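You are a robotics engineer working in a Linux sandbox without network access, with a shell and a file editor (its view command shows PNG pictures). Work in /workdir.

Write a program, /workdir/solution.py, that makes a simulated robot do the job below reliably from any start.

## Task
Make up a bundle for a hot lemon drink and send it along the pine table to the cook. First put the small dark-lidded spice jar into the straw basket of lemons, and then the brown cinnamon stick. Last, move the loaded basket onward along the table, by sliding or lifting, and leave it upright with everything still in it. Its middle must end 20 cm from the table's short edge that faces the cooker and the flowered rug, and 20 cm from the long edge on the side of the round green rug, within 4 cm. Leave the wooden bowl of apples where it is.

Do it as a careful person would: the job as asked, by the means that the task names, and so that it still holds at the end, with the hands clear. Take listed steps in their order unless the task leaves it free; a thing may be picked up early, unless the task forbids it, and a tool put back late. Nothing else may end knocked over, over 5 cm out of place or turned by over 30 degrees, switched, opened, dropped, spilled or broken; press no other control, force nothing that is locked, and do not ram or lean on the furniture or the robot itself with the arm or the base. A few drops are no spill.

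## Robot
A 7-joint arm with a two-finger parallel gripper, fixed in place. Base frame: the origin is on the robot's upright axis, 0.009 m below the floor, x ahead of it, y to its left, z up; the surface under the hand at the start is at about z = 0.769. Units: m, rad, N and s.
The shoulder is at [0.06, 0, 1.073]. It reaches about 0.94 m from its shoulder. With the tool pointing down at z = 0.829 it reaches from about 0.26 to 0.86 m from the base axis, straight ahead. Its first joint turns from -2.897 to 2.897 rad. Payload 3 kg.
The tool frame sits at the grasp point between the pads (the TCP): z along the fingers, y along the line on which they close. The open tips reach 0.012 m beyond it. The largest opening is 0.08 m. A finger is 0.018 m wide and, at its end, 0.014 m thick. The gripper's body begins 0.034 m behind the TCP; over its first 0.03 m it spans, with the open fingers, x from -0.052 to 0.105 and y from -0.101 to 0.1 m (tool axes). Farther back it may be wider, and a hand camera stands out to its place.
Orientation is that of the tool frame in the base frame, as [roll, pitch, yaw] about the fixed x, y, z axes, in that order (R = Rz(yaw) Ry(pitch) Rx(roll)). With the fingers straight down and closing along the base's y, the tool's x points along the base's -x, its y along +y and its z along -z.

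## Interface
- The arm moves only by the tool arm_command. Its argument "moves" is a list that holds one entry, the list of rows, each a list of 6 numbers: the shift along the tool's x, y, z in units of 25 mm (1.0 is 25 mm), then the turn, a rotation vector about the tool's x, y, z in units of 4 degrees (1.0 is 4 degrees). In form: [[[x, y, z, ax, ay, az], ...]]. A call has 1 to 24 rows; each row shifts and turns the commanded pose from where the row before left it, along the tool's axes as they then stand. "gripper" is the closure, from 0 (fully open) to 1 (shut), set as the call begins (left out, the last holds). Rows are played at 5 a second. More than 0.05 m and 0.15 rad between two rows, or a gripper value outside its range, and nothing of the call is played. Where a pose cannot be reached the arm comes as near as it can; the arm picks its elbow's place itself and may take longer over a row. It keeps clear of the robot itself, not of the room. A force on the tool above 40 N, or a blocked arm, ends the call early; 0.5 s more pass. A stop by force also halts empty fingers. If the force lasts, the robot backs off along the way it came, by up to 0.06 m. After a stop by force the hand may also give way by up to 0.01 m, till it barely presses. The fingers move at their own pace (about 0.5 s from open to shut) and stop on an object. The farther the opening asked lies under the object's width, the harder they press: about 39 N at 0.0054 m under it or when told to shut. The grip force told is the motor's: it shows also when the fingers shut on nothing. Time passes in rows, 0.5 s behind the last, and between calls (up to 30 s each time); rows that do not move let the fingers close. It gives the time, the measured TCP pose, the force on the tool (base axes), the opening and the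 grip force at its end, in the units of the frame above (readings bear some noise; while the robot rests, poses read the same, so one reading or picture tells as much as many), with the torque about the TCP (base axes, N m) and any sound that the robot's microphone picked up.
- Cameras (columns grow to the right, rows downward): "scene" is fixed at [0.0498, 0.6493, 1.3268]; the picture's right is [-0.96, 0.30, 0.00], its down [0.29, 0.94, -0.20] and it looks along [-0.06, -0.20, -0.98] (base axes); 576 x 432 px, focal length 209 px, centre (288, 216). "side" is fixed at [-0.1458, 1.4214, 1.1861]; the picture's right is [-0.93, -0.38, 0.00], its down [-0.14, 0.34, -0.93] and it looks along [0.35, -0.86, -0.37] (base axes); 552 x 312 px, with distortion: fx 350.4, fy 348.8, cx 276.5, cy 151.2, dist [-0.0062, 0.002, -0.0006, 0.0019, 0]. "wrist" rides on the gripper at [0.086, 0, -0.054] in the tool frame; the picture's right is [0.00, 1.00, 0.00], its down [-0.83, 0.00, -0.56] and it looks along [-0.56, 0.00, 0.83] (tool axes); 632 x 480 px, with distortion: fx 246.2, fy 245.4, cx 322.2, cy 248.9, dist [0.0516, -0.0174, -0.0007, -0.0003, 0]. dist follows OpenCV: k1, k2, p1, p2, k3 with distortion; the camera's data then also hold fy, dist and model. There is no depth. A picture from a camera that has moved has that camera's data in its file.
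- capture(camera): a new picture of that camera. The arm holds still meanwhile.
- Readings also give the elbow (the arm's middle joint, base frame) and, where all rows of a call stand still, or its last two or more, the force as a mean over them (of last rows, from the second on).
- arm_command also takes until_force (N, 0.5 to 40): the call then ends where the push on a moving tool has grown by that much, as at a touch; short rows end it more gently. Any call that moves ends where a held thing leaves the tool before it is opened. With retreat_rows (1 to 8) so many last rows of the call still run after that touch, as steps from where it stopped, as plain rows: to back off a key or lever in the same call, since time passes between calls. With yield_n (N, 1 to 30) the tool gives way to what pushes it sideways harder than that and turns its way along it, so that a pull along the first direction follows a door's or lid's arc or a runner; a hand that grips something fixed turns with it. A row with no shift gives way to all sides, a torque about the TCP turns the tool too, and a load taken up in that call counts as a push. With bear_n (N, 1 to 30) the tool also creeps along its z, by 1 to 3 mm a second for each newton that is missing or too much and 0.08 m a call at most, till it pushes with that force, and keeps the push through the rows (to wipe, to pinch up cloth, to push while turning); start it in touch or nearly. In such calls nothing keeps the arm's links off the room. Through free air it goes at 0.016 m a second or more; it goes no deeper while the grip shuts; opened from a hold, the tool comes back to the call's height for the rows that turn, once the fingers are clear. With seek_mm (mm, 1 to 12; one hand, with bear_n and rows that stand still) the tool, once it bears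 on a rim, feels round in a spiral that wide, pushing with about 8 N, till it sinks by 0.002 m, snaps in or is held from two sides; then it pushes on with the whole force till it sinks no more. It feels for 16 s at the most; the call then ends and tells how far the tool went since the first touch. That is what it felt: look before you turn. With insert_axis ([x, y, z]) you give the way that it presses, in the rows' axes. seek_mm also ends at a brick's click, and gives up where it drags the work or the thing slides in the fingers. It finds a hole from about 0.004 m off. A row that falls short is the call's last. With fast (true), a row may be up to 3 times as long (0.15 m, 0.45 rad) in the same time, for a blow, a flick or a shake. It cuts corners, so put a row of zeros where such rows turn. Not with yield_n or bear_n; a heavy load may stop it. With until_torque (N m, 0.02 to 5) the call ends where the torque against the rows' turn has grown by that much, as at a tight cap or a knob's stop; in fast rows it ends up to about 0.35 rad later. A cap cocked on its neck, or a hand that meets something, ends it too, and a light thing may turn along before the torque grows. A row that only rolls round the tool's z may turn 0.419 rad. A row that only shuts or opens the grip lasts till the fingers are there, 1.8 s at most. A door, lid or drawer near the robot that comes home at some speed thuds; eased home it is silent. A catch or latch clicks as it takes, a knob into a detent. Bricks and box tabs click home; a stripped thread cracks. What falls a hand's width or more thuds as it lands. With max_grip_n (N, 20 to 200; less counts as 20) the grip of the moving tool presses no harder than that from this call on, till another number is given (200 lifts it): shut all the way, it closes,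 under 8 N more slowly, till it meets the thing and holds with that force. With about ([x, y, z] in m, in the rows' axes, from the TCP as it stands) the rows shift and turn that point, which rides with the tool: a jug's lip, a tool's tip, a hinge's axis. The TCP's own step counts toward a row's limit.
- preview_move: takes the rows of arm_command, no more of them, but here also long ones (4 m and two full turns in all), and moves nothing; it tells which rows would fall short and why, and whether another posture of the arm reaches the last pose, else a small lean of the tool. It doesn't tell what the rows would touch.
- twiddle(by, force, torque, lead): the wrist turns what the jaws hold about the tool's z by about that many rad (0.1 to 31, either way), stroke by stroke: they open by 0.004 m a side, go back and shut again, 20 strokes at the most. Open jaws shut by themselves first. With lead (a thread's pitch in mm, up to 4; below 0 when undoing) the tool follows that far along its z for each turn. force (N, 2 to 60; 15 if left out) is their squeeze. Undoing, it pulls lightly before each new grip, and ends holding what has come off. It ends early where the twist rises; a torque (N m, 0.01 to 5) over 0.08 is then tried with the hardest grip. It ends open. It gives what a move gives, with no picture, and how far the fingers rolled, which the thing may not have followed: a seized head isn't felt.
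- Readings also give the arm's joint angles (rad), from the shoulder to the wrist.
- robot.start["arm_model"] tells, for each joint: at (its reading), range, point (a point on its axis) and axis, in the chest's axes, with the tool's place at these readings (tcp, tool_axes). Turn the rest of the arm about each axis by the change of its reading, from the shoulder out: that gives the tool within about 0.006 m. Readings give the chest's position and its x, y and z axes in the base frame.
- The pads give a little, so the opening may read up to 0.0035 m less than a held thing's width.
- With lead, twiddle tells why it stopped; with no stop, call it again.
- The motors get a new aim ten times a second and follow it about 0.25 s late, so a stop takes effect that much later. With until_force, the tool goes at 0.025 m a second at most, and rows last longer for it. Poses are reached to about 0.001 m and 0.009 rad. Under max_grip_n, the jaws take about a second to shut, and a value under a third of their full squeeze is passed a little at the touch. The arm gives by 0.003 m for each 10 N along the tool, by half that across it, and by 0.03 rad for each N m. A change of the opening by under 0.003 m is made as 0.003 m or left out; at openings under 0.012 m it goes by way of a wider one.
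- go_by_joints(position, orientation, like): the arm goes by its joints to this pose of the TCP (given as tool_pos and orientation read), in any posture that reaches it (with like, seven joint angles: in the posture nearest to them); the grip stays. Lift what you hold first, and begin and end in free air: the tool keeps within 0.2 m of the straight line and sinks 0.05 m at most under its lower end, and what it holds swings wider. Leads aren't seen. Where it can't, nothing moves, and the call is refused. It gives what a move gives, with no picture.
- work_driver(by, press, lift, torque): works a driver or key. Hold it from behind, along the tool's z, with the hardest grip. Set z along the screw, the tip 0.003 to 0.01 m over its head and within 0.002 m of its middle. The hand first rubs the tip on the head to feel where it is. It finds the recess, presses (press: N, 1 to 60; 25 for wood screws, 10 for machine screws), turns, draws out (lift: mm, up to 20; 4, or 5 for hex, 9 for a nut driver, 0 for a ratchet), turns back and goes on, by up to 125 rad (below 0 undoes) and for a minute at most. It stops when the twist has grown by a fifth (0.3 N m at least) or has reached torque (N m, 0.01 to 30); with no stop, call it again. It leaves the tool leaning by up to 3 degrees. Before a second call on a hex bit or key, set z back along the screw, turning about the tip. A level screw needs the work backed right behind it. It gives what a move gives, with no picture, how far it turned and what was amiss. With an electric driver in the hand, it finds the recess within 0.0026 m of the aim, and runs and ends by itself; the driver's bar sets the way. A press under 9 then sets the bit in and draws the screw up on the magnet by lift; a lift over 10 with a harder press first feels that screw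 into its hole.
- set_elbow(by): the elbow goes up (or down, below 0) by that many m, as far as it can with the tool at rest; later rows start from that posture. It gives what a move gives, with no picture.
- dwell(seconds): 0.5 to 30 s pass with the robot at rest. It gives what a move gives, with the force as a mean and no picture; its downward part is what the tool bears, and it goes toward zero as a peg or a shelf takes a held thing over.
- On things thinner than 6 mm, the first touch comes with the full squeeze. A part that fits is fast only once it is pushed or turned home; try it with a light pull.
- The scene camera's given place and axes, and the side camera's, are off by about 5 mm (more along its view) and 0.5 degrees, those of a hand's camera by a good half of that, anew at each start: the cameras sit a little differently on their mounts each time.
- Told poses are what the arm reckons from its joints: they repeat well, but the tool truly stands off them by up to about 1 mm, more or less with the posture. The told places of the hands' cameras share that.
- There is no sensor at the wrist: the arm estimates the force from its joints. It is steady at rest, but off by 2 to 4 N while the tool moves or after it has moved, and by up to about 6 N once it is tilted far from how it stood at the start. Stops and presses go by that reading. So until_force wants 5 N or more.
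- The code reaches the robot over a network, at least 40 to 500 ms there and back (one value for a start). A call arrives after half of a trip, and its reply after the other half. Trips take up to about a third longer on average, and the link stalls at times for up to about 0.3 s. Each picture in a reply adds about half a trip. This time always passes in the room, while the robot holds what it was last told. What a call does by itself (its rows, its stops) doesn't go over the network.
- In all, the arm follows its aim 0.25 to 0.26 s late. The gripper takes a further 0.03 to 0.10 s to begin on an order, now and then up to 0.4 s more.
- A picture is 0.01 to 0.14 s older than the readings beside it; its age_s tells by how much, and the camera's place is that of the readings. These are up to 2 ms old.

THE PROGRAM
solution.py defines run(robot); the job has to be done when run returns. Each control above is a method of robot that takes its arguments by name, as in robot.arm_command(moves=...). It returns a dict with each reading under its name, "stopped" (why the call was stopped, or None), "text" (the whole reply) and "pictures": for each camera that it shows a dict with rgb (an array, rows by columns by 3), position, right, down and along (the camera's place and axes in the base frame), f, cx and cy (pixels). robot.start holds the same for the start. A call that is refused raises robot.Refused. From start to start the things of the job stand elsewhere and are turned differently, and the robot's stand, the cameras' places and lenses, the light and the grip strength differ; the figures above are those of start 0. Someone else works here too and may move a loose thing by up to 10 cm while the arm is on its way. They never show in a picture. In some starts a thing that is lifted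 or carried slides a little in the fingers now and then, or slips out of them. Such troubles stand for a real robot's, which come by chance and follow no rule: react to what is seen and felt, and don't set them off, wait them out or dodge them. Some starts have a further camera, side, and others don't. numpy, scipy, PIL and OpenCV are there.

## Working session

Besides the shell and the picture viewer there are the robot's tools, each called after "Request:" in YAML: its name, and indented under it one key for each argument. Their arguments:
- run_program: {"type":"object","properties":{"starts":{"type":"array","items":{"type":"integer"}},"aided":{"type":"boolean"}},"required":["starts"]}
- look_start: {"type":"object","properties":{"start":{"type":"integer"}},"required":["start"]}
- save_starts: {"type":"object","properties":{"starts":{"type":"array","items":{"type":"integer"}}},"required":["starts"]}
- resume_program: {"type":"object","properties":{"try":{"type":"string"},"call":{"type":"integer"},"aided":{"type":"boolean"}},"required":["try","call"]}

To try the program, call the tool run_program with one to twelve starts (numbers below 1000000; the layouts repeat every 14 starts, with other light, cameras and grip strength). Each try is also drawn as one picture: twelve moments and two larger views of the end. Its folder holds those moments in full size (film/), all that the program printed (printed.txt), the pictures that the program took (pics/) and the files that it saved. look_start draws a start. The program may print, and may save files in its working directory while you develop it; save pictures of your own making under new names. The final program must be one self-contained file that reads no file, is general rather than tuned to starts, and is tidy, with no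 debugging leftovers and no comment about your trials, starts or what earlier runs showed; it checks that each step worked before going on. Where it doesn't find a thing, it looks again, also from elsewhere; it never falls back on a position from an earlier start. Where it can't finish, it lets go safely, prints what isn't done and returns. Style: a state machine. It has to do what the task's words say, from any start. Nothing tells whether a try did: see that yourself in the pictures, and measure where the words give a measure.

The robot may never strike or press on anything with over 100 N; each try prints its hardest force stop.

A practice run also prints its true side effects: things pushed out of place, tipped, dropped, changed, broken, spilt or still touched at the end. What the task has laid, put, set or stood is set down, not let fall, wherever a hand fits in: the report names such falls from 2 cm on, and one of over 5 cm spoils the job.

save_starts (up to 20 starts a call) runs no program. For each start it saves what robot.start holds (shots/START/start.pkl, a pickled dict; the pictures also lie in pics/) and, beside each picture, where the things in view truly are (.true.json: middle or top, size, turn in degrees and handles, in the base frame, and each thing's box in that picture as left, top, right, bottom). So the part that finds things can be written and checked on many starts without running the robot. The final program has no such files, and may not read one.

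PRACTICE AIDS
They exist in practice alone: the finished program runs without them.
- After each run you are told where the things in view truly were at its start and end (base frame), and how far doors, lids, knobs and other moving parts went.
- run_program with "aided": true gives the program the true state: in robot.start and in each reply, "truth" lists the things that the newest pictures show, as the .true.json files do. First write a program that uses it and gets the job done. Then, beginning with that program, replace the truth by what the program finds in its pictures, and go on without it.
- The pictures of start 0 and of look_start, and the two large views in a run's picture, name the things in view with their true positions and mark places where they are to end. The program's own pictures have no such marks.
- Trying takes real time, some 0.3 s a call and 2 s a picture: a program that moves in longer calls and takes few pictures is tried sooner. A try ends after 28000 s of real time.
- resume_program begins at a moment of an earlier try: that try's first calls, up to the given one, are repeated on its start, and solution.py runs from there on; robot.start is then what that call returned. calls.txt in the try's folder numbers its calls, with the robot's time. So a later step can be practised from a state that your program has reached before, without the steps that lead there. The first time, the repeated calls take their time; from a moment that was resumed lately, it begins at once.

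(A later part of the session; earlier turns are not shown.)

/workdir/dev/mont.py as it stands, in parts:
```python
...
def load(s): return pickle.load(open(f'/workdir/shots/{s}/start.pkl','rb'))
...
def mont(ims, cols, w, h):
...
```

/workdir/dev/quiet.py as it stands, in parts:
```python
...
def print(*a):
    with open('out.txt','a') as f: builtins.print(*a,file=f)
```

Request:
run_program:
  starts: [1,2,3,4,5,6,7,9,10,12,13,14]
  aided: true

```text
start 1: the program ran to its end; ended at 129 s after 94 calls; force stops 0; side effects: none; picture: runs/005_start1/film.png
truly, at the start (base frame, m): cloves jar middle [0.409, 0.405, 0.797], turned 40.0 degrees; straw basket middle [0.596, 0.534, 0.781], turned 45.0 degrees; cinnamon quill middle [0.164, 0.495, 0.761], turned 131.0 degrees; pine table top [0.292, 0.47, 0.755], turned 45.0 degrees
truly, at the end (base frame, m): cloves jar middle [0.031, 0.779, 0.802], turned 42.0 degrees; straw basket middle [0.022, 0.779, 0.781], turned 51.0 degrees; cinnamon quill middle [0.181, 0.701, 0.761], turned 36.0 degrees; pine table top [0.292, 0.47, 0.755], turned 45.0 degrees; lemon middle [0.051, 0.72, 0.786], turned -6.0 degrees; lemon middle [0.087, 0.778, 0.788], turned 54.0 degrees; lemon middle [-0.042, 0.752, 0.786], turned -107.0 degrees; lemon middle [-0.032, 0.817, 0.787], turned -161.0 degrees; lemon middle [0.041, 0.841, 0.786], turned 126.0 degrees; red apple middle [0.334, 0.695, 0.822], turned -175.0 degrees; teak fruit bowl middle [0.385, 0.699, 0.799], turned 45.0 degrees; red apple middle [0.406, 0.744, 0.822], turned 65.0 degrees; red apple middle [0.42, 0.664, 0.824], turned -45.0 degrees

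start 2: the program ran to its end; ended at 127 s after 94 calls; force stops 0; side effects: cloves jar was let fall 2 cm into its place; picture: runs/005_start2/film.png
truly, at the start (base frame, m): cloves jar middle [0.419, 0.454, 0.809], turned -102.0 degrees; straw basket middle [0.576, 0.577, 0.792], turned 49.0 degrees; cinnamon quill middle [0.369, 0.324, 0.772], turned -15.0 degrees; pine table top [0.278, 0.489, 0.766], turned 49.0 degrees; lemon middle [0.593, 0.515, 0.797], turned -20.0 degrees; lemon middle [0.521, 0.542, 0.796], turned -92.0 degrees; lemon middle [0.642, 0.574, 0.799], turned 52.0 degrees; lemon middle [0.526, 0.617, 0.798], turned -164.0 degrees
truly, at the end (base frame, m): cloves jar middle [0.418, 0.455, 0.809], turned -104.0 degrees; straw basket middle [0.576, 0.577, 0.792], turned 49.0 degrees; cinnamon quill middle [0.447, 0.332, 0.772], turned -16.0 degrees; pine table top [0.278, 0.489, 0.766], turned 49.0 degrees; lemon middle [0.515, 0.554, 0.796], turned -105.0 degrees; lemon middle [0.602, 0.514, 0.797], turned 0.0 degrees; lemon middle [0.526, 0.617, 0.798], turned -164.0 degrees; lemon middle [0.646, 0.576, 0.799], turned 52.0 degrees; lemon middle [0.599, 0.637, 0.797], turned 124.0 degrees; red apple middle [0.39, 0.692, 0.835], turned -41.0 degrees; teak fruit bowl middle [0.352, 0.725, 0.81], turned 49.0 degrees; red apple middle [0.37, 0.771, 0.833], turned 69.0 degrees; red apple middle [0.302, 0.717, 0.833], turned -171.0 degrees

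start 3: the program ran to its end; ended at 166 s after 94 calls; force stops 1, the hardest at 40 N; side effects: none; picture: runs/005_start3/film.png
truly, at the start (base frame, m): cloves jar middle [0.58, 0.233, 0.799], turned 18.0 degrees; straw basket middle [0.566, 0.552, 0.781], turned 47.0 degrees; cinnamon quill middle [0.135, 0.406, 0.762], turned 147.0 degrees; pine table top [0.265, 0.473, 0.756], turned 47.0 degrees; red apple middle [0.296, 0.699, 0.823], turned -173.0 degrees
truly, at the end (base frame, m): cloves jar middle [-0.006, 0.785, 0.803], turned 50.0 degrees; straw basket middle [-0.013, 0.774, 0.781], turned 56.0 degrees; cinnamon quill middle [0.07, 0.423, 0.762], turned -141.0 degrees; pine table top [0.265, 0.473, 0.756], turned 47.0 degrees; lemon middle [0.027, 0.721, 0.787], turned -1.0 degrees; lemon middle [0.05, 0.779, 0.788], turned 56.0 degrees; lemon middle [-0.075, 0.751, 0.786], turned -109.0 degrees; lemon middle [0.003, 0.832, 0.786], turned 159.0 degrees; lemon middle [-0.063, 0.818, 0.787], turned -177.0 degrees; red apple middle [0.296, 0.699, 0.823], turned -173.0 degrees; teak fruit bowl middle [0.346, 0.706, 0.8], turned 47.0 degrees; red apple middle [0.365, 0.752, 0.823], turned 67.0 degrees; red apple middle [0.383, 0.672, 0.825], turned -43.0 degrees

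start 4: the program ran to its end; ended at 129 s after 98 calls; force stops 0; side effects: none; picture: runs/005_start4/film.png
truly, at the start (base frame, m): cloves jar middle [0.205, 0.317, 0.798], turned 121.0 degrees; straw basket middle [0.573, 0.487, 0.782], turned 44.0 degrees; cinnamon quill middle [0.241, 0.371, 0.762], turned -114.0 degrees; pine table top [0.268, 0.425, 0.756], turned 44.0 degrees; lemon middle [0.512, 0.455, 0.787], turned -97.0 degrees; lemon middle [0.585, 0.421, 0.788], turned -25.0 degrees; lemon middle [0.524, 0.533, 0.789], turned -169.0 degrees
truly, at the end (base frame, m): cloves jar middle [0.014, 0.734, 0.803], turned 119.0 degrees; straw basket middle [0.005, 0.74, 0.782], turned 49.0 degrees; cinnamon quill middle [-0.028, 0.7, 0.767], turned -11.0 degrees; pine table top [0.268, 0.425, 0.756], turned 44.0 degrees; lemon middle [0.03, 0.678, 0.788], turned -12.0 degrees; lemon middle [0.072, 0.737, 0.79], turned 51.0 degrees; lemon middle [-0.064, 0.72, 0.787], turned -114.0 degrees; lemon middle [-0.046, 0.786, 0.789], turned -165.0 degrees; lemon middle [0.032, 0.805, 0.788], turned 121.0 degrees; red apple middle [0.312, 0.65, 0.822], turned -176.0 degrees; teak fruit bowl middle [0.362, 0.653, 0.8], turned 44.0 degrees; red apple middle [0.384, 0.698, 0.822], turned 64.0 degrees; red apple middle [0.397, 0.617, 0.824], turned -46.0 degrees

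start 5: the program ran to its end; ended at 132 s after 94 calls; force stops 0; side effects: none; picture: runs/005_start5/film.png
truly, at the start (base frame, m): cloves jar middle [0.616, -0.104, 0.795], turned -22.0 degrees; straw basket middle [0.814, 0.094, 0.779], turned 7.0 degrees; cinnamon quill middle [0.555, 0.291, 0.759], turned 100.0 degrees; pine table top [0.533, 0.23, 0.752], turned 7.0 degrees; red apple middle [0.704, 0.382, 0.819], turned 147.0 degrees
truly, at the end (base frame, m): cloves jar middle [0.521, 0.64, 0.8], turned 2.0 degrees; straw basket middle [0.511, 0.64, 0.779], turned 13.0 degrees; cinnamon quill middle [0.596, 0.376, 0.759], turned -147.0 degrees; pine table top [0.533, 0.23, 0.752], turned 7.0 degrees; lemon middle [0.496, 0.572, 0.785], turned -42.0 degrees; lemon middle [0.563, 0.599, 0.787], turned 16.0 degrees; lemon middle [0.44, 0.659, 0.784], turned -145.0 degrees; lemon middle [0.487, 0.706, 0.786], turned 162.0 degrees; lemon middle [0.562, 0.68, 0.785], turned 92.0 degrees; red apple middle [0.704, 0.382, 0.819], turned 147.0 degrees; teak fruit bowl middle [0.747, 0.354, 0.796], turned 7.0 degrees; red apple middle [0.791, 0.377, 0.819], turned 27.0 degrees; red apple middle [0.753, 0.305, 0.821], turned -83.0 degrees

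start 6: the program ran to its end; ended at 135 s after 98 calls; force stops 0; side effects: none; picture: runs/005_start6/film.png
truly, at the start (base frame, m): cloves jar middle [0.45, -0.196, 0.811], turned 50.0 degrees; straw basket middle [0.727, -0.003, 0.794], turned -1.0 degrees; cinnamon quill middle [0.461, 0.016, 0.775], turned 130.0 degrees; pine table top [0.467, 0.167, 0.768], turned -1.0 degrees; lemon middle [0.691, -0.056, 0.8], turned -70.0 degrees; lemon middle [0.665, 0.016, 0.799], turned -142.0 degrees; lemon middle [0.767, -0.055, 0.801], turned 2.0 degrees; lemon middle [0.725, 0.061, 0.8], turned 146.0 degrees; lemon middle [0.788, 0.018, 0.799], turned 74.0 degrees
truly, at the end (base frame, m): cloves jar middle [0.467, -0.205, 0.791], turned -41.0 degrees; straw basket middle [0.502, 0.577, 0.794], turned 5.0 degrees; cinnamon quill middle [0.471, 0.629, 0.804], turned 62.0 degrees; pine table top [0.467, 0.167, 0.768], turned -1.0 degrees; lemon middle [0.478, 0.516, 0.8], turned -51.0 degrees; lemon middle [0.546, 0.529, 0.801], turned 8.0 degrees; lemon middle [0.442, 0.606, 0.799], turned -162.0 degrees; lemon middle [0.501, 0.644, 0.8], turned 147.0 degrees; lemon middle [0.564, 0.603, 0.799], turned 75.0 degrees; red apple middle [0.656, 0.296, 0.835], turned 139.0 degrees; teak fruit bowl middle [0.695, 0.263, 0.813], turned -1.0 degrees; red apple middle [0.742, 0.28, 0.835], turned 19.0 degrees; red apple middle [0.695, 0.213, 0.837], turned -91.0 degrees

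start 7: the program ran to its end; ended at 128 s after 94 calls; force stops 0; side effects: none; picture: runs/005_start7/film.png
truly, at the start (base frame, m): cloves jar middle [0.549, 0.289, 0.799], turned -146.0 degrees; straw basket middle [0.57, 0.535, 0.783], turned 45.0 degrees; cinnamon quill middle [0.163, 0.583, 0.762], turned 120.0 degrees; pine table top [0.266, 0.47, 0.756], turned 45.0 degrees; red apple middle [0.308, 0.695, 0.823], turned -175.0 degrees
truly, at the end (base frame, m): cloves jar middle [-0.005, 0.785, 0.813], turned -140.0 degrees; straw basket middle [-0.003, 0.783, 0.792], turned 50.0 degrees; cinnamon quill middle [0.067, 0.804, 0.762], turned 113.0 degrees; pine table top [0.266, 0.47, 0.756], turned 45.0 degrees; lemon middle [0.014, 0.724, 0.8], turned -13.0 degrees; lemon middle [0.061, 0.78, 0.805], turned 47.0 degrees; lemon middle [-0.072, 0.764, 0.791], turned -115.0 degrees; lemon middle [0.022, 0.852, 0.799], turned 120.0 degrees; lemon middle [-0.054, 0.831, 0.794], turned -169.0 degrees; red apple middle [0.308, 0.695, 0.823], turned -175.0 degrees; teak fruit bowl middle [0.358, 0.699, 0.8], turned 45.0 degrees; red apple middle [0.38, 0.744, 0.823], turned 65.0 degrees; red apple middle [0.394, 0.664, 0.825], turned -45.0 degrees

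start 9: the program ran to its end; ended at 135 s after 94 calls; force stops 0; side effects: none; picture: runs/005_start9/film.png
truly, at the start (base frame, m): cloves jar middle [0.495, 0.041, 0.809], turned -53.0 degrees; straw basket middle [0.724, -0.013, 0.793], turned 3.0 degrees; cinnamon quill middle [0.38, 0.343, 0.773], turned -81.0 degrees; pine table top [0.455, 0.144, 0.766], turned 3.0 degrees; red apple middle [0.637, 0.283, 0.833], turned 143.0 degrees; red apple middle [0.68, 0.202, 0.835], turned -87.0 degrees; teak fruit bowl middle [0.677, 0.252, 0.81], turned 3.0 degrees; red apple middle [0.723, 0.271, 0.833], turned 23.0 degrees
truly, at the end (base frame, m): cloves jar middle [0.467, 0.542, 0.814], turned -55.0 degrees; straw basket middle [0.463, 0.553, 0.793], turned 8.0 degrees; cinnamon quill middle [0.413, 0.546, 0.778], turned -50.0 degrees; pine table top [0.455, 0.144, 0.766], turned 3.0 degrees; lemon middle [0.443, 0.49, 0.799], turned -56.0 degrees; lemon middle [0.514, 0.507, 0.801], turned 7.0 degrees; lemon middle [0.399, 0.583, 0.798], turned -152.0 degrees; lemon middle [0.458, 0.622, 0.799], turned 151.0 degrees; lemon middle [0.529, 0.585, 0.798], turned 79.0 degrees; red apple middle [0.637, 0.283, 0.833], turned 143.0 degrees; teak fruit bowl middle [0.677, 0.252, 0.81], turned 3.0 degrees; red apple middle [0.723, 0.271, 0.833], turned 23.0 degrees; red apple middle [0.68, 0.202, 0.835], turned -87.0 degrees

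start 10: the program ran to its end; ended at 125 s after 94 calls; force stops 0; side effects: none; picture: runs/005_start10/film.png
truly, at the start (base frame, m): cloves jar middle [0.24, 0.449, 0.808], turned -21.0 degrees; straw basket middle [0.612, 0.462, 0.792], turned 38.0 degrees; cinnamon quill middle [0.226, 0.38, 0.771], turned -144.0 degrees; pine table top [0.302, 0.431, 0.766], turned 38.0 degrees; red apple middle [0.369, 0.651, 0.833], turned 178.0 degrees; red apple middle [0.45, 0.61, 0.834], turned -52.0 degrees; lemon middle [0.55, 0.437, 0.797], turned -103.0 degrees; teak fruit bowl middle [0.419, 0.649, 0.81], turned 38.0 degrees; red apple middle [0.445, 0.691, 0.833], turned 58.0 degrees
truly, at the end (base frame, m): cloves jar middle [0.076, 0.784, 0.813], turned -44.0 degrees; straw basket middle [0.073, 0.772, 0.792], turned 45.0 degrees; cinnamon quill middle [0.041, 0.734, 0.776], turned 165.0 degrees; pine table top [0.302, 0.431, 0.766], turned 38.0 degrees; lemon middle [0.094, 0.71, 0.798], turned -13.0 degrees; lemon middle [0.139, 0.766, 0.8], turned 45.0 degrees; lemon middle [0.008, 0.766, 0.797], turned -122.0 degrees; lemon middle [0.032, 0.828, 0.798], turned -175.0 degrees; lemon middle [0.107, 0.836, 0.798], turned 114.0 degrees; red apple middle [0.369, 0.651, 0.833], turned 178.0 degrees; teak fruit bowl middle [0.419, 0.649, 0.81], turned 38.0 degrees; red apple middle [0.445, 0.691, 0.833], turned 58.0 degrees; red apple middle [0.45, 0.61, 0.834], turned -52.0 degrees

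start 12: the program ran to its end; ended at 179 s after 94 calls; force stops 0; side effects: none; picture: runs/005_start12/film.png
truly, at the start (base frame, m): cloves jar middle [0.461, -0.083, 0.808], turned -23.0 degrees; straw basket middle [0.745, 0.065, 0.791], turned 6.0 degrees; cinnamon quill middle [0.488, 0.159, 0.772], turned 130.0 degrees; pine table top [0.466, 0.203, 0.766], turned 6.0 degrees; red apple middle [0.639, 0.354, 0.832], turned 146.0 degrees; red apple middle [0.687, 0.276, 0.834], turned -84.0 degrees; teak fruit bowl middle [0.681, 0.325, 0.81], turned 6.0 degrees; red apple middle [0.726, 0.347, 0.832], turned 26.0 degrees; lemon middle [0.681, 0.076, 0.796], turned -135.0 degrees; lemon middle [0.735, 0.127, 0.797], turned 153.0 degrees
truly, at the end (base frame, m): cloves jar middle [0.461, 0.614, 0.813], turned 6.0 degrees; straw basket middle [0.453, 0.614, 0.791], turned 13.0 degrees; cinnamon quill middle [0.303, 0.37, 0.772], turned 135.0 degrees; pine table top [0.466, 0.203, 0.766], turned 6.0 degrees; lemon middle [0.442, 0.554, 0.796], turned -47.0 degrees; lemon middle [0.507, 0.573, 0.798], turned 11.0 degrees; lemon middle [0.395, 0.638, 0.796], turned -146.0 degrees; lemon middle [0.449, 0.681, 0.797], turned 153.0 degrees; lemon middle [0.509, 0.647, 0.796], turned 104.0 degrees; red apple middle [0.639, 0.354, 0.832], turned 146.0 degrees; teak fruit bowl middle [0.681, 0.325, 0.81], turned 6.0 degrees; red apple middle [0.726, 0.347, 0.832], turned 26.0 degrees; red apple middle [0.687, 0.276, 0.834], turned -84.0 degrees

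start 13: the program ran to its end; ended at 126 s after 94 calls; force stops 0; side effects: none; picture: runs/005_start13/film.png
truly, at the start (base frame, m): cloves jar middle [0.226, 0.445, 0.811], turned 48.0 degrees; straw basket middle [0.62, 0.519, 0.794], turned 45.0 degrees; cinnamon quill middle [0.479, 0.375, 0.775], turned 129.0 degrees; pine table top [0.315, 0.454, 0.769], turned 45.0 degrees
truly, at the end (base frame, m): cloves jar middle [0.053, 0.765, 0.816], turned 25.0 degrees; straw basket middle [0.047, 0.763, 0.794], turned 51.0 degrees; cinnamon quill middle [0.019, 0.727, 0.78], turned 171.0 degrees; pine table top [0.315, 0.454, 0.769], turned 45.0 degrees; lemon middle [0.076, 0.706, 0.799], turned -10.0 degrees; lemon middle [-0.015, 0.744, 0.799], turned -111.0 degrees; lemon middle [0.113, 0.763, 0.801], turned 51.0 degrees; lemon middle [0.002, 0.809, 0.8], turned -167.0 degrees; lemon middle [0.075, 0.827, 0.799], turned 122.0 degrees; red apple middle [0.357, 0.679, 0.836], turned -175.0 degrees; teak fruit bowl middle [0.408, 0.683, 0.813], turned 45.0 degrees; red apple middle [0.429, 0.728, 0.836], turned 65.0 degrees; red apple middle [0.443, 0.648, 0.838], turned -45.0 degrees

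start 14: the program ran to its end; ended at 133 s after 94 calls; force stops 0; side effects: none; picture: runs/005_start14/film.png
truly, at the start (base frame, m): cloves jar middle [0.349, 0.284, 0.812], turned 106.0 degrees; straw basket middle [0.554, 0.555, 0.796], turned 45.0 degrees; cinnamon quill middle [0.038, 0.572, 0.775], turned -116.0 degrees; pine table top [0.25, 0.489, 0.769], turned 45.0 degrees
truly, at the end (base frame, m): cloves jar middle [-0.011, 0.801, 0.817], turned 116.0 degrees; straw basket middle [-0.02, 0.797, 0.796], turned 52.0 degrees; cinnamon quill middle [0.193, 0.634, 0.775], turned -129.0 degrees; pine table top [0.25, 0.489, 0.769], turned 45.0 degrees; lemon middle [0.01, 0.736, 0.801], turned -10.0 degrees; lemon middle [0.048, 0.796, 0.803], turned 54.0 degrees; lemon middle [-0.084, 0.769, 0.801], turned -105.0 degrees; lemon middle [-0.075, 0.835, 0.802], turned -160.0 degrees; lemon middle [0.0, 0.86, 0.801], turned 127.0 degrees; red apple middle [0.29, 0.714, 0.836], turned -175.0 degrees; teak fruit bowl middle [0.341, 0.718, 0.813], turned 45.0 degrees; red apple middle [0.362, 0.763, 0.836], turned 65.0 degrees; red apple middle [0.376, 0.683, 0.838], turned -45.0 degrees
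```

```bash
cd /workdir; mkdir -p data; for d in runs/00[45]_start*; do n=$(basename $d); mkdir -p data/$n; cp $d/pics/*wrist.png $d/pics/*wrist.json $d/log.json data/$n/; done; cat > dev/events.py <<'E'
import json,sys,glob,numpy as np,re
for d in sys.argv[1:]:
    log=json.load(open(d+'/log.json')); print('==',d)
    prev={}
    for e in log:
        for t in e['seen']:
            n=t['name'][:4]
            if n in('clov','cinn','stra'):
                c=np.array(t['centre'])
                held={'clov':['basket_jarheld','basket_jarhover','basket_jar'],'cinn':['stick_held','basket_stickheld','basket_stickhover','stick_down'],'stra':['rim_grip']}[n]+['rim_grip','slide','basket_moved']
                if n in prev and np.linalg.norm(c-prev[n][1])>.004 and e['label'] not in held: print('   ',n,'moved',(c-prev[n][1]).round(3),'yaw',t['yaw']-prev[n][2],'between',prev[n][0],e['label'])
                prev[n]=(e['label'],c,t['yaw'])
                if (n,e['label']) in[('clov','basket_jarheld'),('clov','basket_jarhover'),('cinn','stick_held'),('cinn','basket_stickheld'),('cinn','basket_stickhover')]:
                    r=c-e['p']; print('      ',e['label'][-9:],e['opening'],round(np.hypot(*r[:2]),3),round(r[2],3),t['tilt'],end=';')
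    print()
    L=open(d+'/out.txt').read().split('\n'); last=''
    for i,l in enumerate(L):
        if 'CAP' in l: last=l.split()[1]
        if 'STOP' in l and 'as much as was asked' not in l: print('    after',last,l[5:70],L[i+1].split('err')[0],L[i+1].split('open')[-1])
    print('    grips',[l.split()[2:4] for l in L if l.startswith('grip 0 ')])
E
python3 dev/events.py runs/005_start* | sed 's/       / /g'
```

```text
== runs/005_start1
 t_jarheld 0.0433 0.001 -0.03 0; _jarhover 0.0433 0.0 -0.029 0;    cinn moved [0.07  0.014 0.   ] yaw -1.0 between stick_hover stick_low
 tick_held 0.0 0.099 -0.118 0; stickheld 0.0 0.348 -0.194 0; tickhover 0.0 0.325 -0.11 0;
    grips [['0.0433', '23.7'], ['0.0', '15.4'], ['0.0088', '24.2'], ['0.0084', '23.7']]
== runs/005_start10
 t_jarheld 0.044 0.001 -0.03 1; _jarhover 0.044 0.001 -0.029 1; tick_held 0.0088 0.025 -0.008 0; stickheld 0.0088 0.025 -0.008 1; tickhover 0.0088 0.025 -0.008 2;    cinn moved [ 0.     0.    -0.005] yaw 0.0 between stick_down stick_let

    grips [['0.044', '39.2'], ['0.0088', '20.2'], ['0.008', '39.1'], ['0.008', '38.5']]
== runs/005_start12
 t_jarheld 0.0432 0.001 -0.029 0; _jarhover 0.0432 0.001 -0.028 0;    cinn moved [-0.1    0.009  0.   ] yaw -2.0 between stick_hover stick_low
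 tick_held 0.0 0.082 -0.118 0; stickheld 0.0 0.354 -0.194 0; tickhover 0.0 0.314 -0.108 0;
    grips [['0.0432', '43.9'], ['0.0', '0.1'], ['0.0075', '44.0'], ['0.0075', '44.2']]
== runs/005_start13
 t_jarheld 0.0436 0.0 -0.03 0; _jarhover 0.0436 0.0 -0.03 0; tick_held 0.0097 0.029 -0.008 0; stickheld 0.0097 0.028 -0.008 1; tickhover 0.0097 0.029 -0.008 0;
    grips [['0.0436', '41.8'], ['0.0104', '21.6'], ['0.0079', '41.7'], ['0.0076', '42.0']]
== runs/005_start14
 t_jarheld 0.044 0.001 -0.029 0; _jarhover 0.044 0.001 -0.029 1; tick_held 0.0085 0.027 -0.007 0; stickheld 0.0 0.062 -0.151 0; tickhover 0.0 0.32 -0.109 0;
    after stick_held stopped in row 6: the held thing left the tool; the commanded pos move [0.5407 0.5401 0.969 ]   0.0 17.3 t 74.6
    grips [['0.044', '21.8'], ['0.0085', '21.7'], ['0.0092', '21.8'], ['0.0092', '22.0']]
== runs/005_start2
 t_jarheld 0.0 0.208 -0.157 0; _jarhover 0.0 0.208 -0.107 0;    cinn moved [0.078 0.008 0.   ] yaw -1.0 between stick_hover stick_low
 tick_held 0.0 0.092 -0.119 0; stickheld 0.0 0.259 -0.194 0; tickhover 0.0 0.266 -0.109 0;
    after jar_grip stopped in row 5: the held thing left the tool; the commanded pos move [0.419 0.454 0.926]   0.0 21.2 t 39.9
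    grips [['0.0438', '26.7'], ['0.0', '0.0'], ['0.0', '21.0'], ['0.0', '21.4']]
== runs/005_start3
 t_jarheld 0.0437 0.0 -0.03 0; _jarhover 0.0437 0.0 -0.029 1;    cinn moved [ 0.008 -0.005 -0.001] yaw -6.0 between stick_low stick_grip
 tick_held 0.006 0.027 -0.119 0; stickheld 0.006 0.432 -0.195 0; tickhover 0.006 0.397 -0.108 0;
    grips [['0.0437', '40.0'], ['0.006', '0.3'], ['0.0079', '40.2'], ['0.007', '40.0']]
== runs/005_start4
    clov moved [ 0.03  -0.042  0.   ] yaw 0.0 between jar jar_hover
    clov moved [ 0.024 -0.034  0.   ] yaw -1.0 between jar_hover jar_hover
 t_jarheld 0.0432 0.001 -0.03 1; _jarhover 0.0432 0.002 -0.03 1; tick_held 0.0105 0.03 -0.007 0; stickheld 0.0105 0.03 -0.007 0; tickhover 0.0105 0.03 -0.008 0;    cinn moved [ 0.     0.    -0.006] yaw 0.0 between stick_down stick_let

    grips [['0.0432', '31.7'], ['0.0105', '17.9'], ['0.0089', '31.0'], ['0.0089', '30.7']]
== runs/005_start5
 t_jarheld 0.043 0.0 -0.028 1; _jarhover 0.043 0.001 -0.027 1;    cinn moved [-0.023 -0.092  0.   ] yaw 2.0 between stick_hover stick_low
 tick_held 0.0 0.088 -0.118 0; stickheld 0.0 0.283 -0.192 0; tickhover 0.0 0.246 -0.108 0;
    grips [['0.043', '27.2'], ['0.0', '12.7'], ['0.0092', '26.9'], ['0.0092', '27.2']]
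== runs/005_start6
    clov moved [0.06  0.041 0.   ] yaw 10.0 between jar jar_hover
    clov moved [0.004 0.003 0.   ] yaw 0.0 between jar_hover jar_hover
 t_jarheld 0.0 0.076 -0.137 90; _jarhover 0.0 0.331 -0.127 90; tick_held 0.0109 0.03 -0.007 0; stickheld 0.0109 0.029 -0.007 0; tickhover 0.0109 0.028 -0.007 0;    cinn moved [-0.005 -0.003 -0.01 ] yaw -1.0 between stick_down stick_let

    after jar_grip stopped in row 1: the held thing left the tool; the commanded pos move [ 0.748  -0.0031  0.968 ]   0.0 21.8 t 46.1
    grips [['0.0431', '28.9'], ['0.0108', '18.0'], ['0.0086', '28.5'], ['0.0083', '28.8']]
== runs/005_start7
 t_jarheld 0.0438 0.0 -0.029 0; _jarhover 0.0438 0.0 -0.03 0; tick_held 0.0058 0.026 -0.119 0; stickheld 0.0 0.399 -0.194 0; tickhover 0.0 0.386 -0.11 0;
    after stick_grip stopped in row 6: the held thing left the tool; the commanded pos move [0.1388 0.569  0.881 ]   0.0058 0.1 t 70.3
    grips [['0.0438', '42.3'], ['0.0101', '18.5'], ['0.0087', '41.4'], ['0.0087', '42.4']]
== runs/005_start9
 t_jarheld 0.0439 0.001 -0.029 0; _jarhover 0.0439 0.001 -0.029 0; tick_held 0.0112 0.031 -0.007 0; stickheld 0.0112 0.03 -0.007 0; tickhover 0.0112 0.03 -0.007 0;    cinn moved [-0.001  0.001 -0.006] yaw 0.0 between stick_down stick_let

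    grips [['0.0439', '33.0'], ['0.0115', '19.2'], ['0.009', '32.9'], ['0.009', '33.0']]
```

```bash
cd /workdir; cat > dev/data.py <<'E'
import json,glob,os,numpy as np,cv2,sys
sys.path.insert(0,'/workdir/dev')
from mont import mont
def pic(f):
    p=json.load(open(f[:-4]+'.json')); p={k:(np.array(v) if isinstance(v,list) else v) for k,v in p.items()}; p['rgb']=cv2.imread(f)[...,::-1].copy(); return p
def entries(run,labels=None):
    d='/workdir/data/'+run; log=json.load(open(d+'/log.json')); fs=sorted(glob.glob(d+'/*wrist.png'))[1:]
    assert len(fs)==len(log),(run,len(fs),len(log))
    out=[]
    for e,f in zip(log,fs):
        if labels is None or e['label'] in labels:
            e['pic']=pic(f); e['file']=f; e['T']={t['name']:t for t in e['truth']}; out.append(e)
    return out
RUNS=sorted([os.path.basename(d) for d in glob.glob('/workdir/data/*') if os.path.exists(d+'/log.json')],key=lambda r:(r[:3],int(r.split('start')[1])))
E
python3 -c "
import sys; sys.path.insert(0,'dev')
from data import *
ims=[(r[9:],entries(r,['basket_full'])[0]['pic']['rgb'][0:320,140:520]) for r in RUNS]
cv2.imwrite('tmp/a.png',mont(ims,5,380,320)[...,::-1])
"; grep -A14 'GRIP' runs/005_start2/out.txt | cut -c1-170 | grep -v CAP; echo; grep -A6 'CAP stick_low' runs/005_start3/out.txt | cut -c1-190; grep -h PLAN runs/005*/out.txt | cut -c1-70 | head -30;  grep -h -B1 'CAP stick_down' runs/005*/out.txt | grep move | cut -c29-110
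```

```text
GRIP 277.0 0.009055385138137417
move [0.6842 0.504  0.8671] err [-0.0241  0.0112  0.0178] rot 0.061 F [-0.1, -1.5, -0.7] M [0.14, 0.09, -0.03] open 0.0275 0.0 t 86.7
move [0.6689 0.5144 0.81  ] err [-0.0076 -0.0011  0.0556] rot 0.049 F [0.3, -1.1, -0.3] M [0.17, 0.22, 0.13] open 0.0275 0.1 t 88.7
grip 0 0.0 21.0 [0.0, -1.1, -0.3] None [0.6613, 0.5133, 0.8655]
OFF 0.10633749289003164 -0.005110538705701429 0.118
move [0.4527 0.2734 0.8675] err [-0.0002  0.0003  0.0003] rot 0.002 F [-0.9, -1.5, -0.7] M [0.28, 0.13, -0.07] open 0.0 20.7 t 95.2
grip 0.026 0.0259 0.1 [0.0, -1.7, -0.7] None [0.4531, 0.2729, 0.8679]
move [0.4762 0.2573 0.9535] err [ 0.     -0.      0.0001] rot 0.001 F [-0.2, -0.4, -0.6] M [0.11, 0.0, -0.1] open 0.0259 0.1 t 98.8
grip 0.08 0.08 0.0 [-0.3, -0.5, -0.4] None [0.4763, 0.2573, 0.9535]
move [0.5627 0.5621 0.966 ] err [ 0.0002 -0.0007  0.0007] rot 0.001 F [0.6, 0.0, 0.4] M [-0.1, 0.22, 0.06] open 0.08 0.1 t 102.4
move [0.6842 0.504  0.8671] err [-0.0212  0.0092  0.0158] rot 0.055 F [-0.8, -0.9, -0.6] M [0.15, 0.01, -0.04] open 0.0278 0.1 t 104.3

  CAP stick_low [('clov', [0.574, 0.556, 0.803], 41.0, 0), ('stra', [0.566, 0.552, 0.781], 47.0, 0), ('cinn', [0.135, 0.406, 0.762], 147.0, 0)]
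STOP stopped in row 6: the force on the tool changed by as much as was asked; the commanded pose now lies on the row's line, as far along as the tool got
move [0.1214 0.385  0.761 ] err [-0.0002  0.0002  0.0165] rot 0.004 F [-0.7, -0.5, 2.2] M [0.11, -0.04, -0.06] open 0.036 0.1 t 82.4
move [0.1212 0.3852 0.7785] err [-0.0001  0.0002  0.0001] rot 0.0 F [-1.3, -0.1, 1.5] M [0.06, -0.12, -0.12] open 0.036 0.0 t 83.7
grip 0 0.006 0.3 [0.3, 0.0, 4.7] stopped in row 1: the force on the tool passed its limit at 40 N (the readings are from after the stop); the commanded pose is now the measured one [0.1209, 
  CAP stick_grip [('clov', [0.574, 0.556, 0.803], 41.0, 0), ('stra', [0.566, 0.552, 0.781], 47.0, 0), ('cinn', [0.143, 0.401, 0.761], 141.0, 0)]
move [0.1214 0.385  0.881 ] err [ 0.0003 -0.0007  0.    ] rot 0.0 F [-1.5, 0.4, 1.4] M [0.06, -0.17, -0.04] open 0.006 0.1 t 89.0
PLAN margin 0.003 tcp [-0.04  -0.066] da 12 jar [ 0.01  -0.002]
PLAN margin 0.003 tcp [-0.04  -0.066] da 12 jar [ 0.01  -0.002]
PLAN margin 0.0042 tcp [-0.048 -0.062] da -15 jar [0.002 0.01 ]
PLAN margin 0.0039 tcp [-0.048 -0.062] da 12 jar [0.003 0.008]
PLAN margin 0.002 tcp [-0.072 -0.026] da 9 jar [ 0.01  -0.004]
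PLAN margin 0.0021 tcp [-0.072 -0.028] da 9 jar [ 0.011 -0.004]
PLAN margin 0.0022 tcp [-0.04  -0.064] da 12 jar [0.008 0.   ]
PLAN margin 0.0022 tcp [-0.04  -0.064] da 12 jar [0.008 0.001]
PLAN margin 0.0032 tcp [-0.04 -0.07] da 6 jar [0.01  0.004]
PLAN margin 0.0031 tcp [-0.04 -0.07] da 15 jar [0.01  0.003]
PLAN margin 0.003 tcp [-0.034 -0.07 ] da 9 jar [0.01 0.  ]
PLAN margin -0.0161 tcp [ 0.02  -0.026] da 60 jar [-0.158 -0.122]
PLAN margin 0.003 tcp [-0.034 -0.066] da 15 jar [0.008 0.004]
PLAN margin 0.003 tcp [-0.034 -0.066] da 15 jar [0.008 0.004]
PLAN margin 0.0029 tcp [-0.044 -0.068] da 12 jar [ 0.01  -0.008]
PLAN margin 0.0029 tcp [-0.044 -0.068] da 12 jar [ 0.01  -0.008]
PLAN margin 0.0039 tcp [-0.076 -0.03 ] da 9 jar [ 0.01  -0.004]
PLAN margin 0.0039 tcp [-0.076 -0.03 ] da 9 jar [ 0.011 -0.003]
PLAN margin 0.0028 tcp [-0.074 -0.016] da 12 jar [ 0.006 -0.006]
PLAN margin -0.0236 tcp [-0.048  0.074] da -60 jar [-0.261 -0.202]
PLAN margin 0.0036 tcp [-0.04 -0.07] da 9 jar [0.012 0.002]
PLAN margin 0.0036 tcp [-0.04 -0.07] da 9 jar [0.012 0.003]
PLAN margin 0.0025 tcp [-0.078 -0.022] da 15 jar [ 0.    -0.014]
PLAN margin 0.0025 tcp [-0.078 -0.022] da 15 jar [ 0.001 -0.015]
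 [0.0003 0.     0.005 ] rot 0.011 F [0.7, 1.2, 0.6] M [0.04, 0.13, -0.01] open 0.0
 [ 0.0007 -0.0007  0.0056] rot 0.003 F [-0.3, 0.8, 0.1] M [0.02, 0.14, 0.1] open 0
 [ 0.0004 -0.0014  0.003 ] rot 0.004 F [-2.4, -0.8, 1.5] M [-0.06, -0.24, 0.07] op
 [0.0005 0.0001 0.0039] rot 0.004 F [0.4, -0.6, 2.4] M [0.19, -0.05, 0.0] open 0.0
 [ 0.0017 -0.0008  0.0063] rot 0.009 F [-1.2, 0.3, 0.5] M [0.06, 0.05, -0.17] open
 [0.0004 0.0005 0.0421] rot 0.007 F [0.3, 0.3, -0.9] M [-0.01, 0.16, 0.01] open 0.
 [-0.0001  0.0003  0.0037] rot 0.003 F [0.8, 1.3, 2.3] M [-0.13, -0.07, -0.09] ope
 [0.0008 0.0005 0.0056] rot 0.013 F [0.0, -2.4, 2.2] M [0.11, -0.04, 0.01] open 0.
 [ 0.0005 -0.0001  0.0054] rot 0.011 F [0.0, -0.6, 0.6] M [-0.08, -0.03, 0.12] ope
 [0.0007 0.0001 0.0434] rot 0.004 F [1.8, 0.5, 0.0] M [-0.14, 0.32, -0.1] open 0.0
 [ 0.0008 -0.0007  0.0062] rot 0.003 F [2.6, -1.4, 1.2] M [0.24, 0.33, -0.09] open
err [ 0.0004 -0.001   0.0073] rot 0.01 F [0.3, 1.0, 1.0] M [-0.08, 0.14, 0.01] ope
```

View /workdir/tmp/a.png

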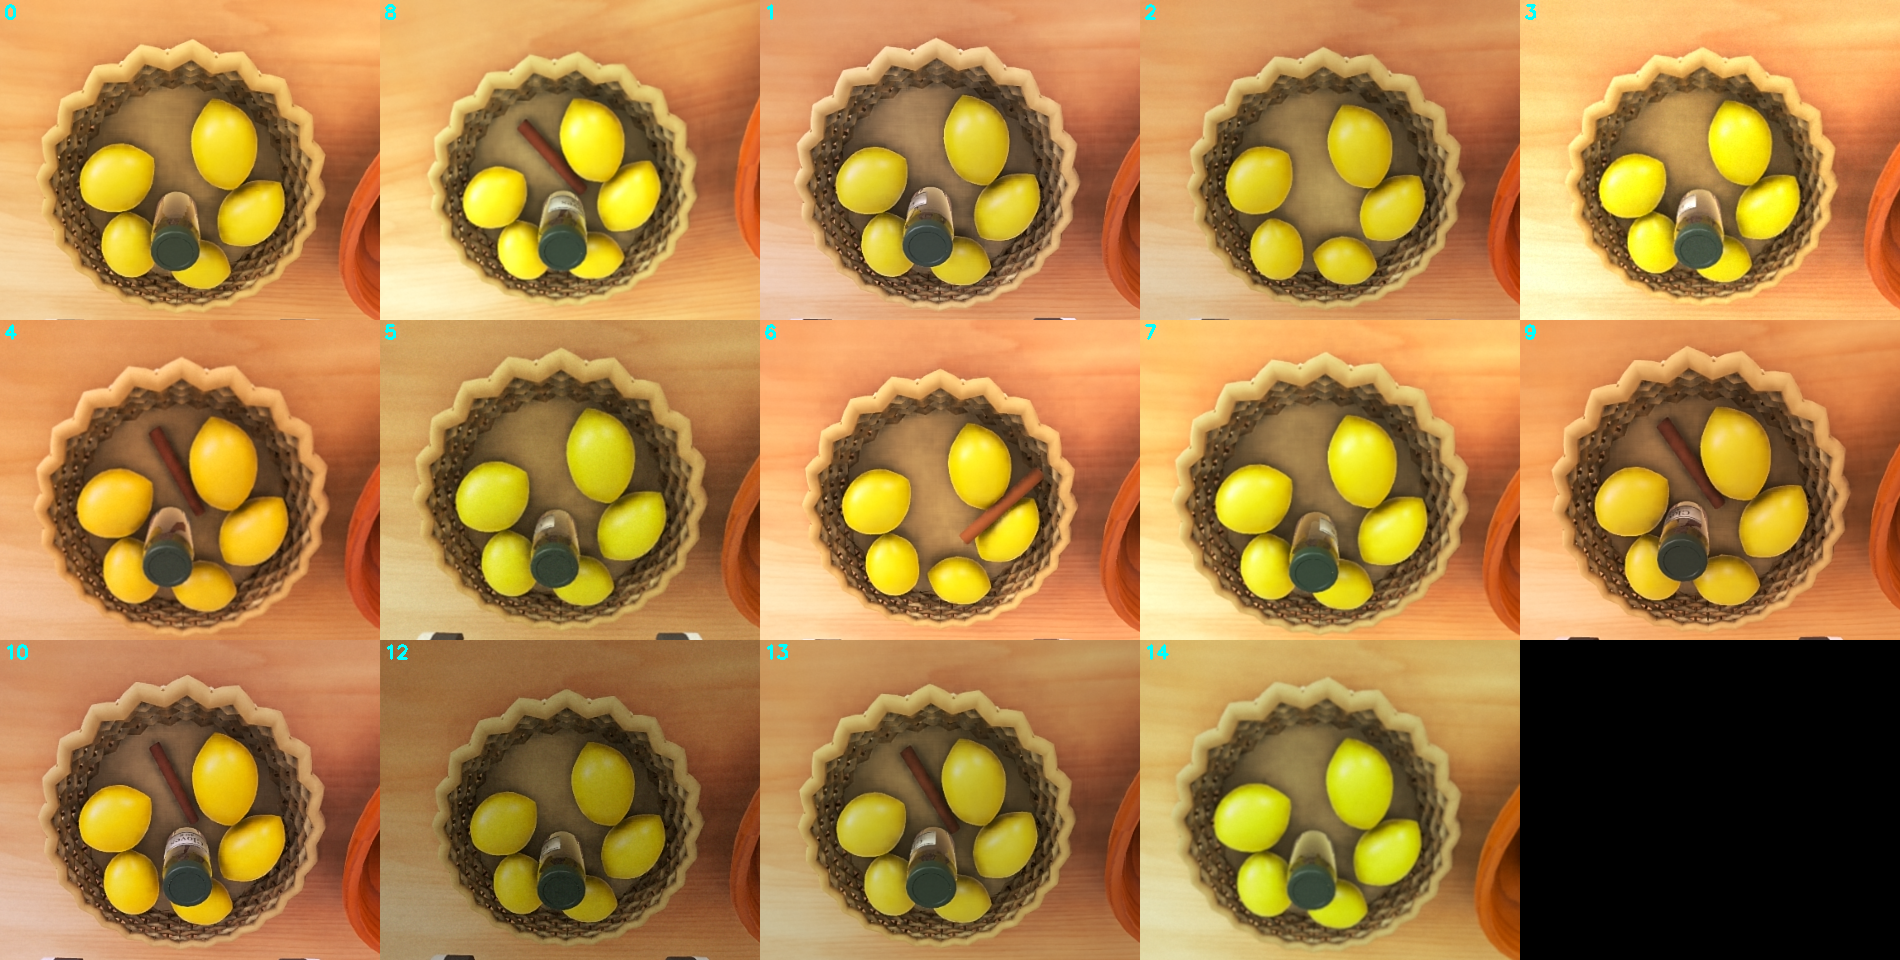

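```bash
cd /workdir; python3 -c "
import sys; sys.path.insert(0,'dev')
from data import *
for r in RUNS:
    e=entries(r,['stick_grip'])[0]; print(r[9:],round(e['p'][2]-.001-e['T']['pine table']['top'][2],4),end=' | ')
L=[('005_start3','stick_hover',0),('005_start3','stick_low',0),('005_start3','stick_grip',0),('004_start8','stick',0),('005_start4','stick_hover',0),('005_start4','stick_low',0),('005_start4','stick_held',0),('005_start4','basket_stickhover',0),('005_start6','basket_moved',0),('005_start6','stick',0),('005_start12','jar_hover',0),('005_start12','basket_jarheld',0),('005_start12','basket_jarhover',0),('005_start2','survey',0),('005_start3','survey',0),('005_start14','survey',1)]
ims=[(r[9:]+l,entries(r,[l])[i]['pic']['rgb']) for r,l,i in L]
cv2.imwrite('tmp/a.png',mont(ims,4,474,360)[...,::-1])
"
```

```text
0 0.0127 | 8 0.0119 | 1 0.0124 | 2 0.0125 | 3 0.022 | 4 0.0118 | 5 0.0122 | 6 0.0125 | 7 0.0123 | 9 0.0125 | 10 0.0121 | 12 0.0126 | 13 0.0128 | 14 0.0125 | 
```

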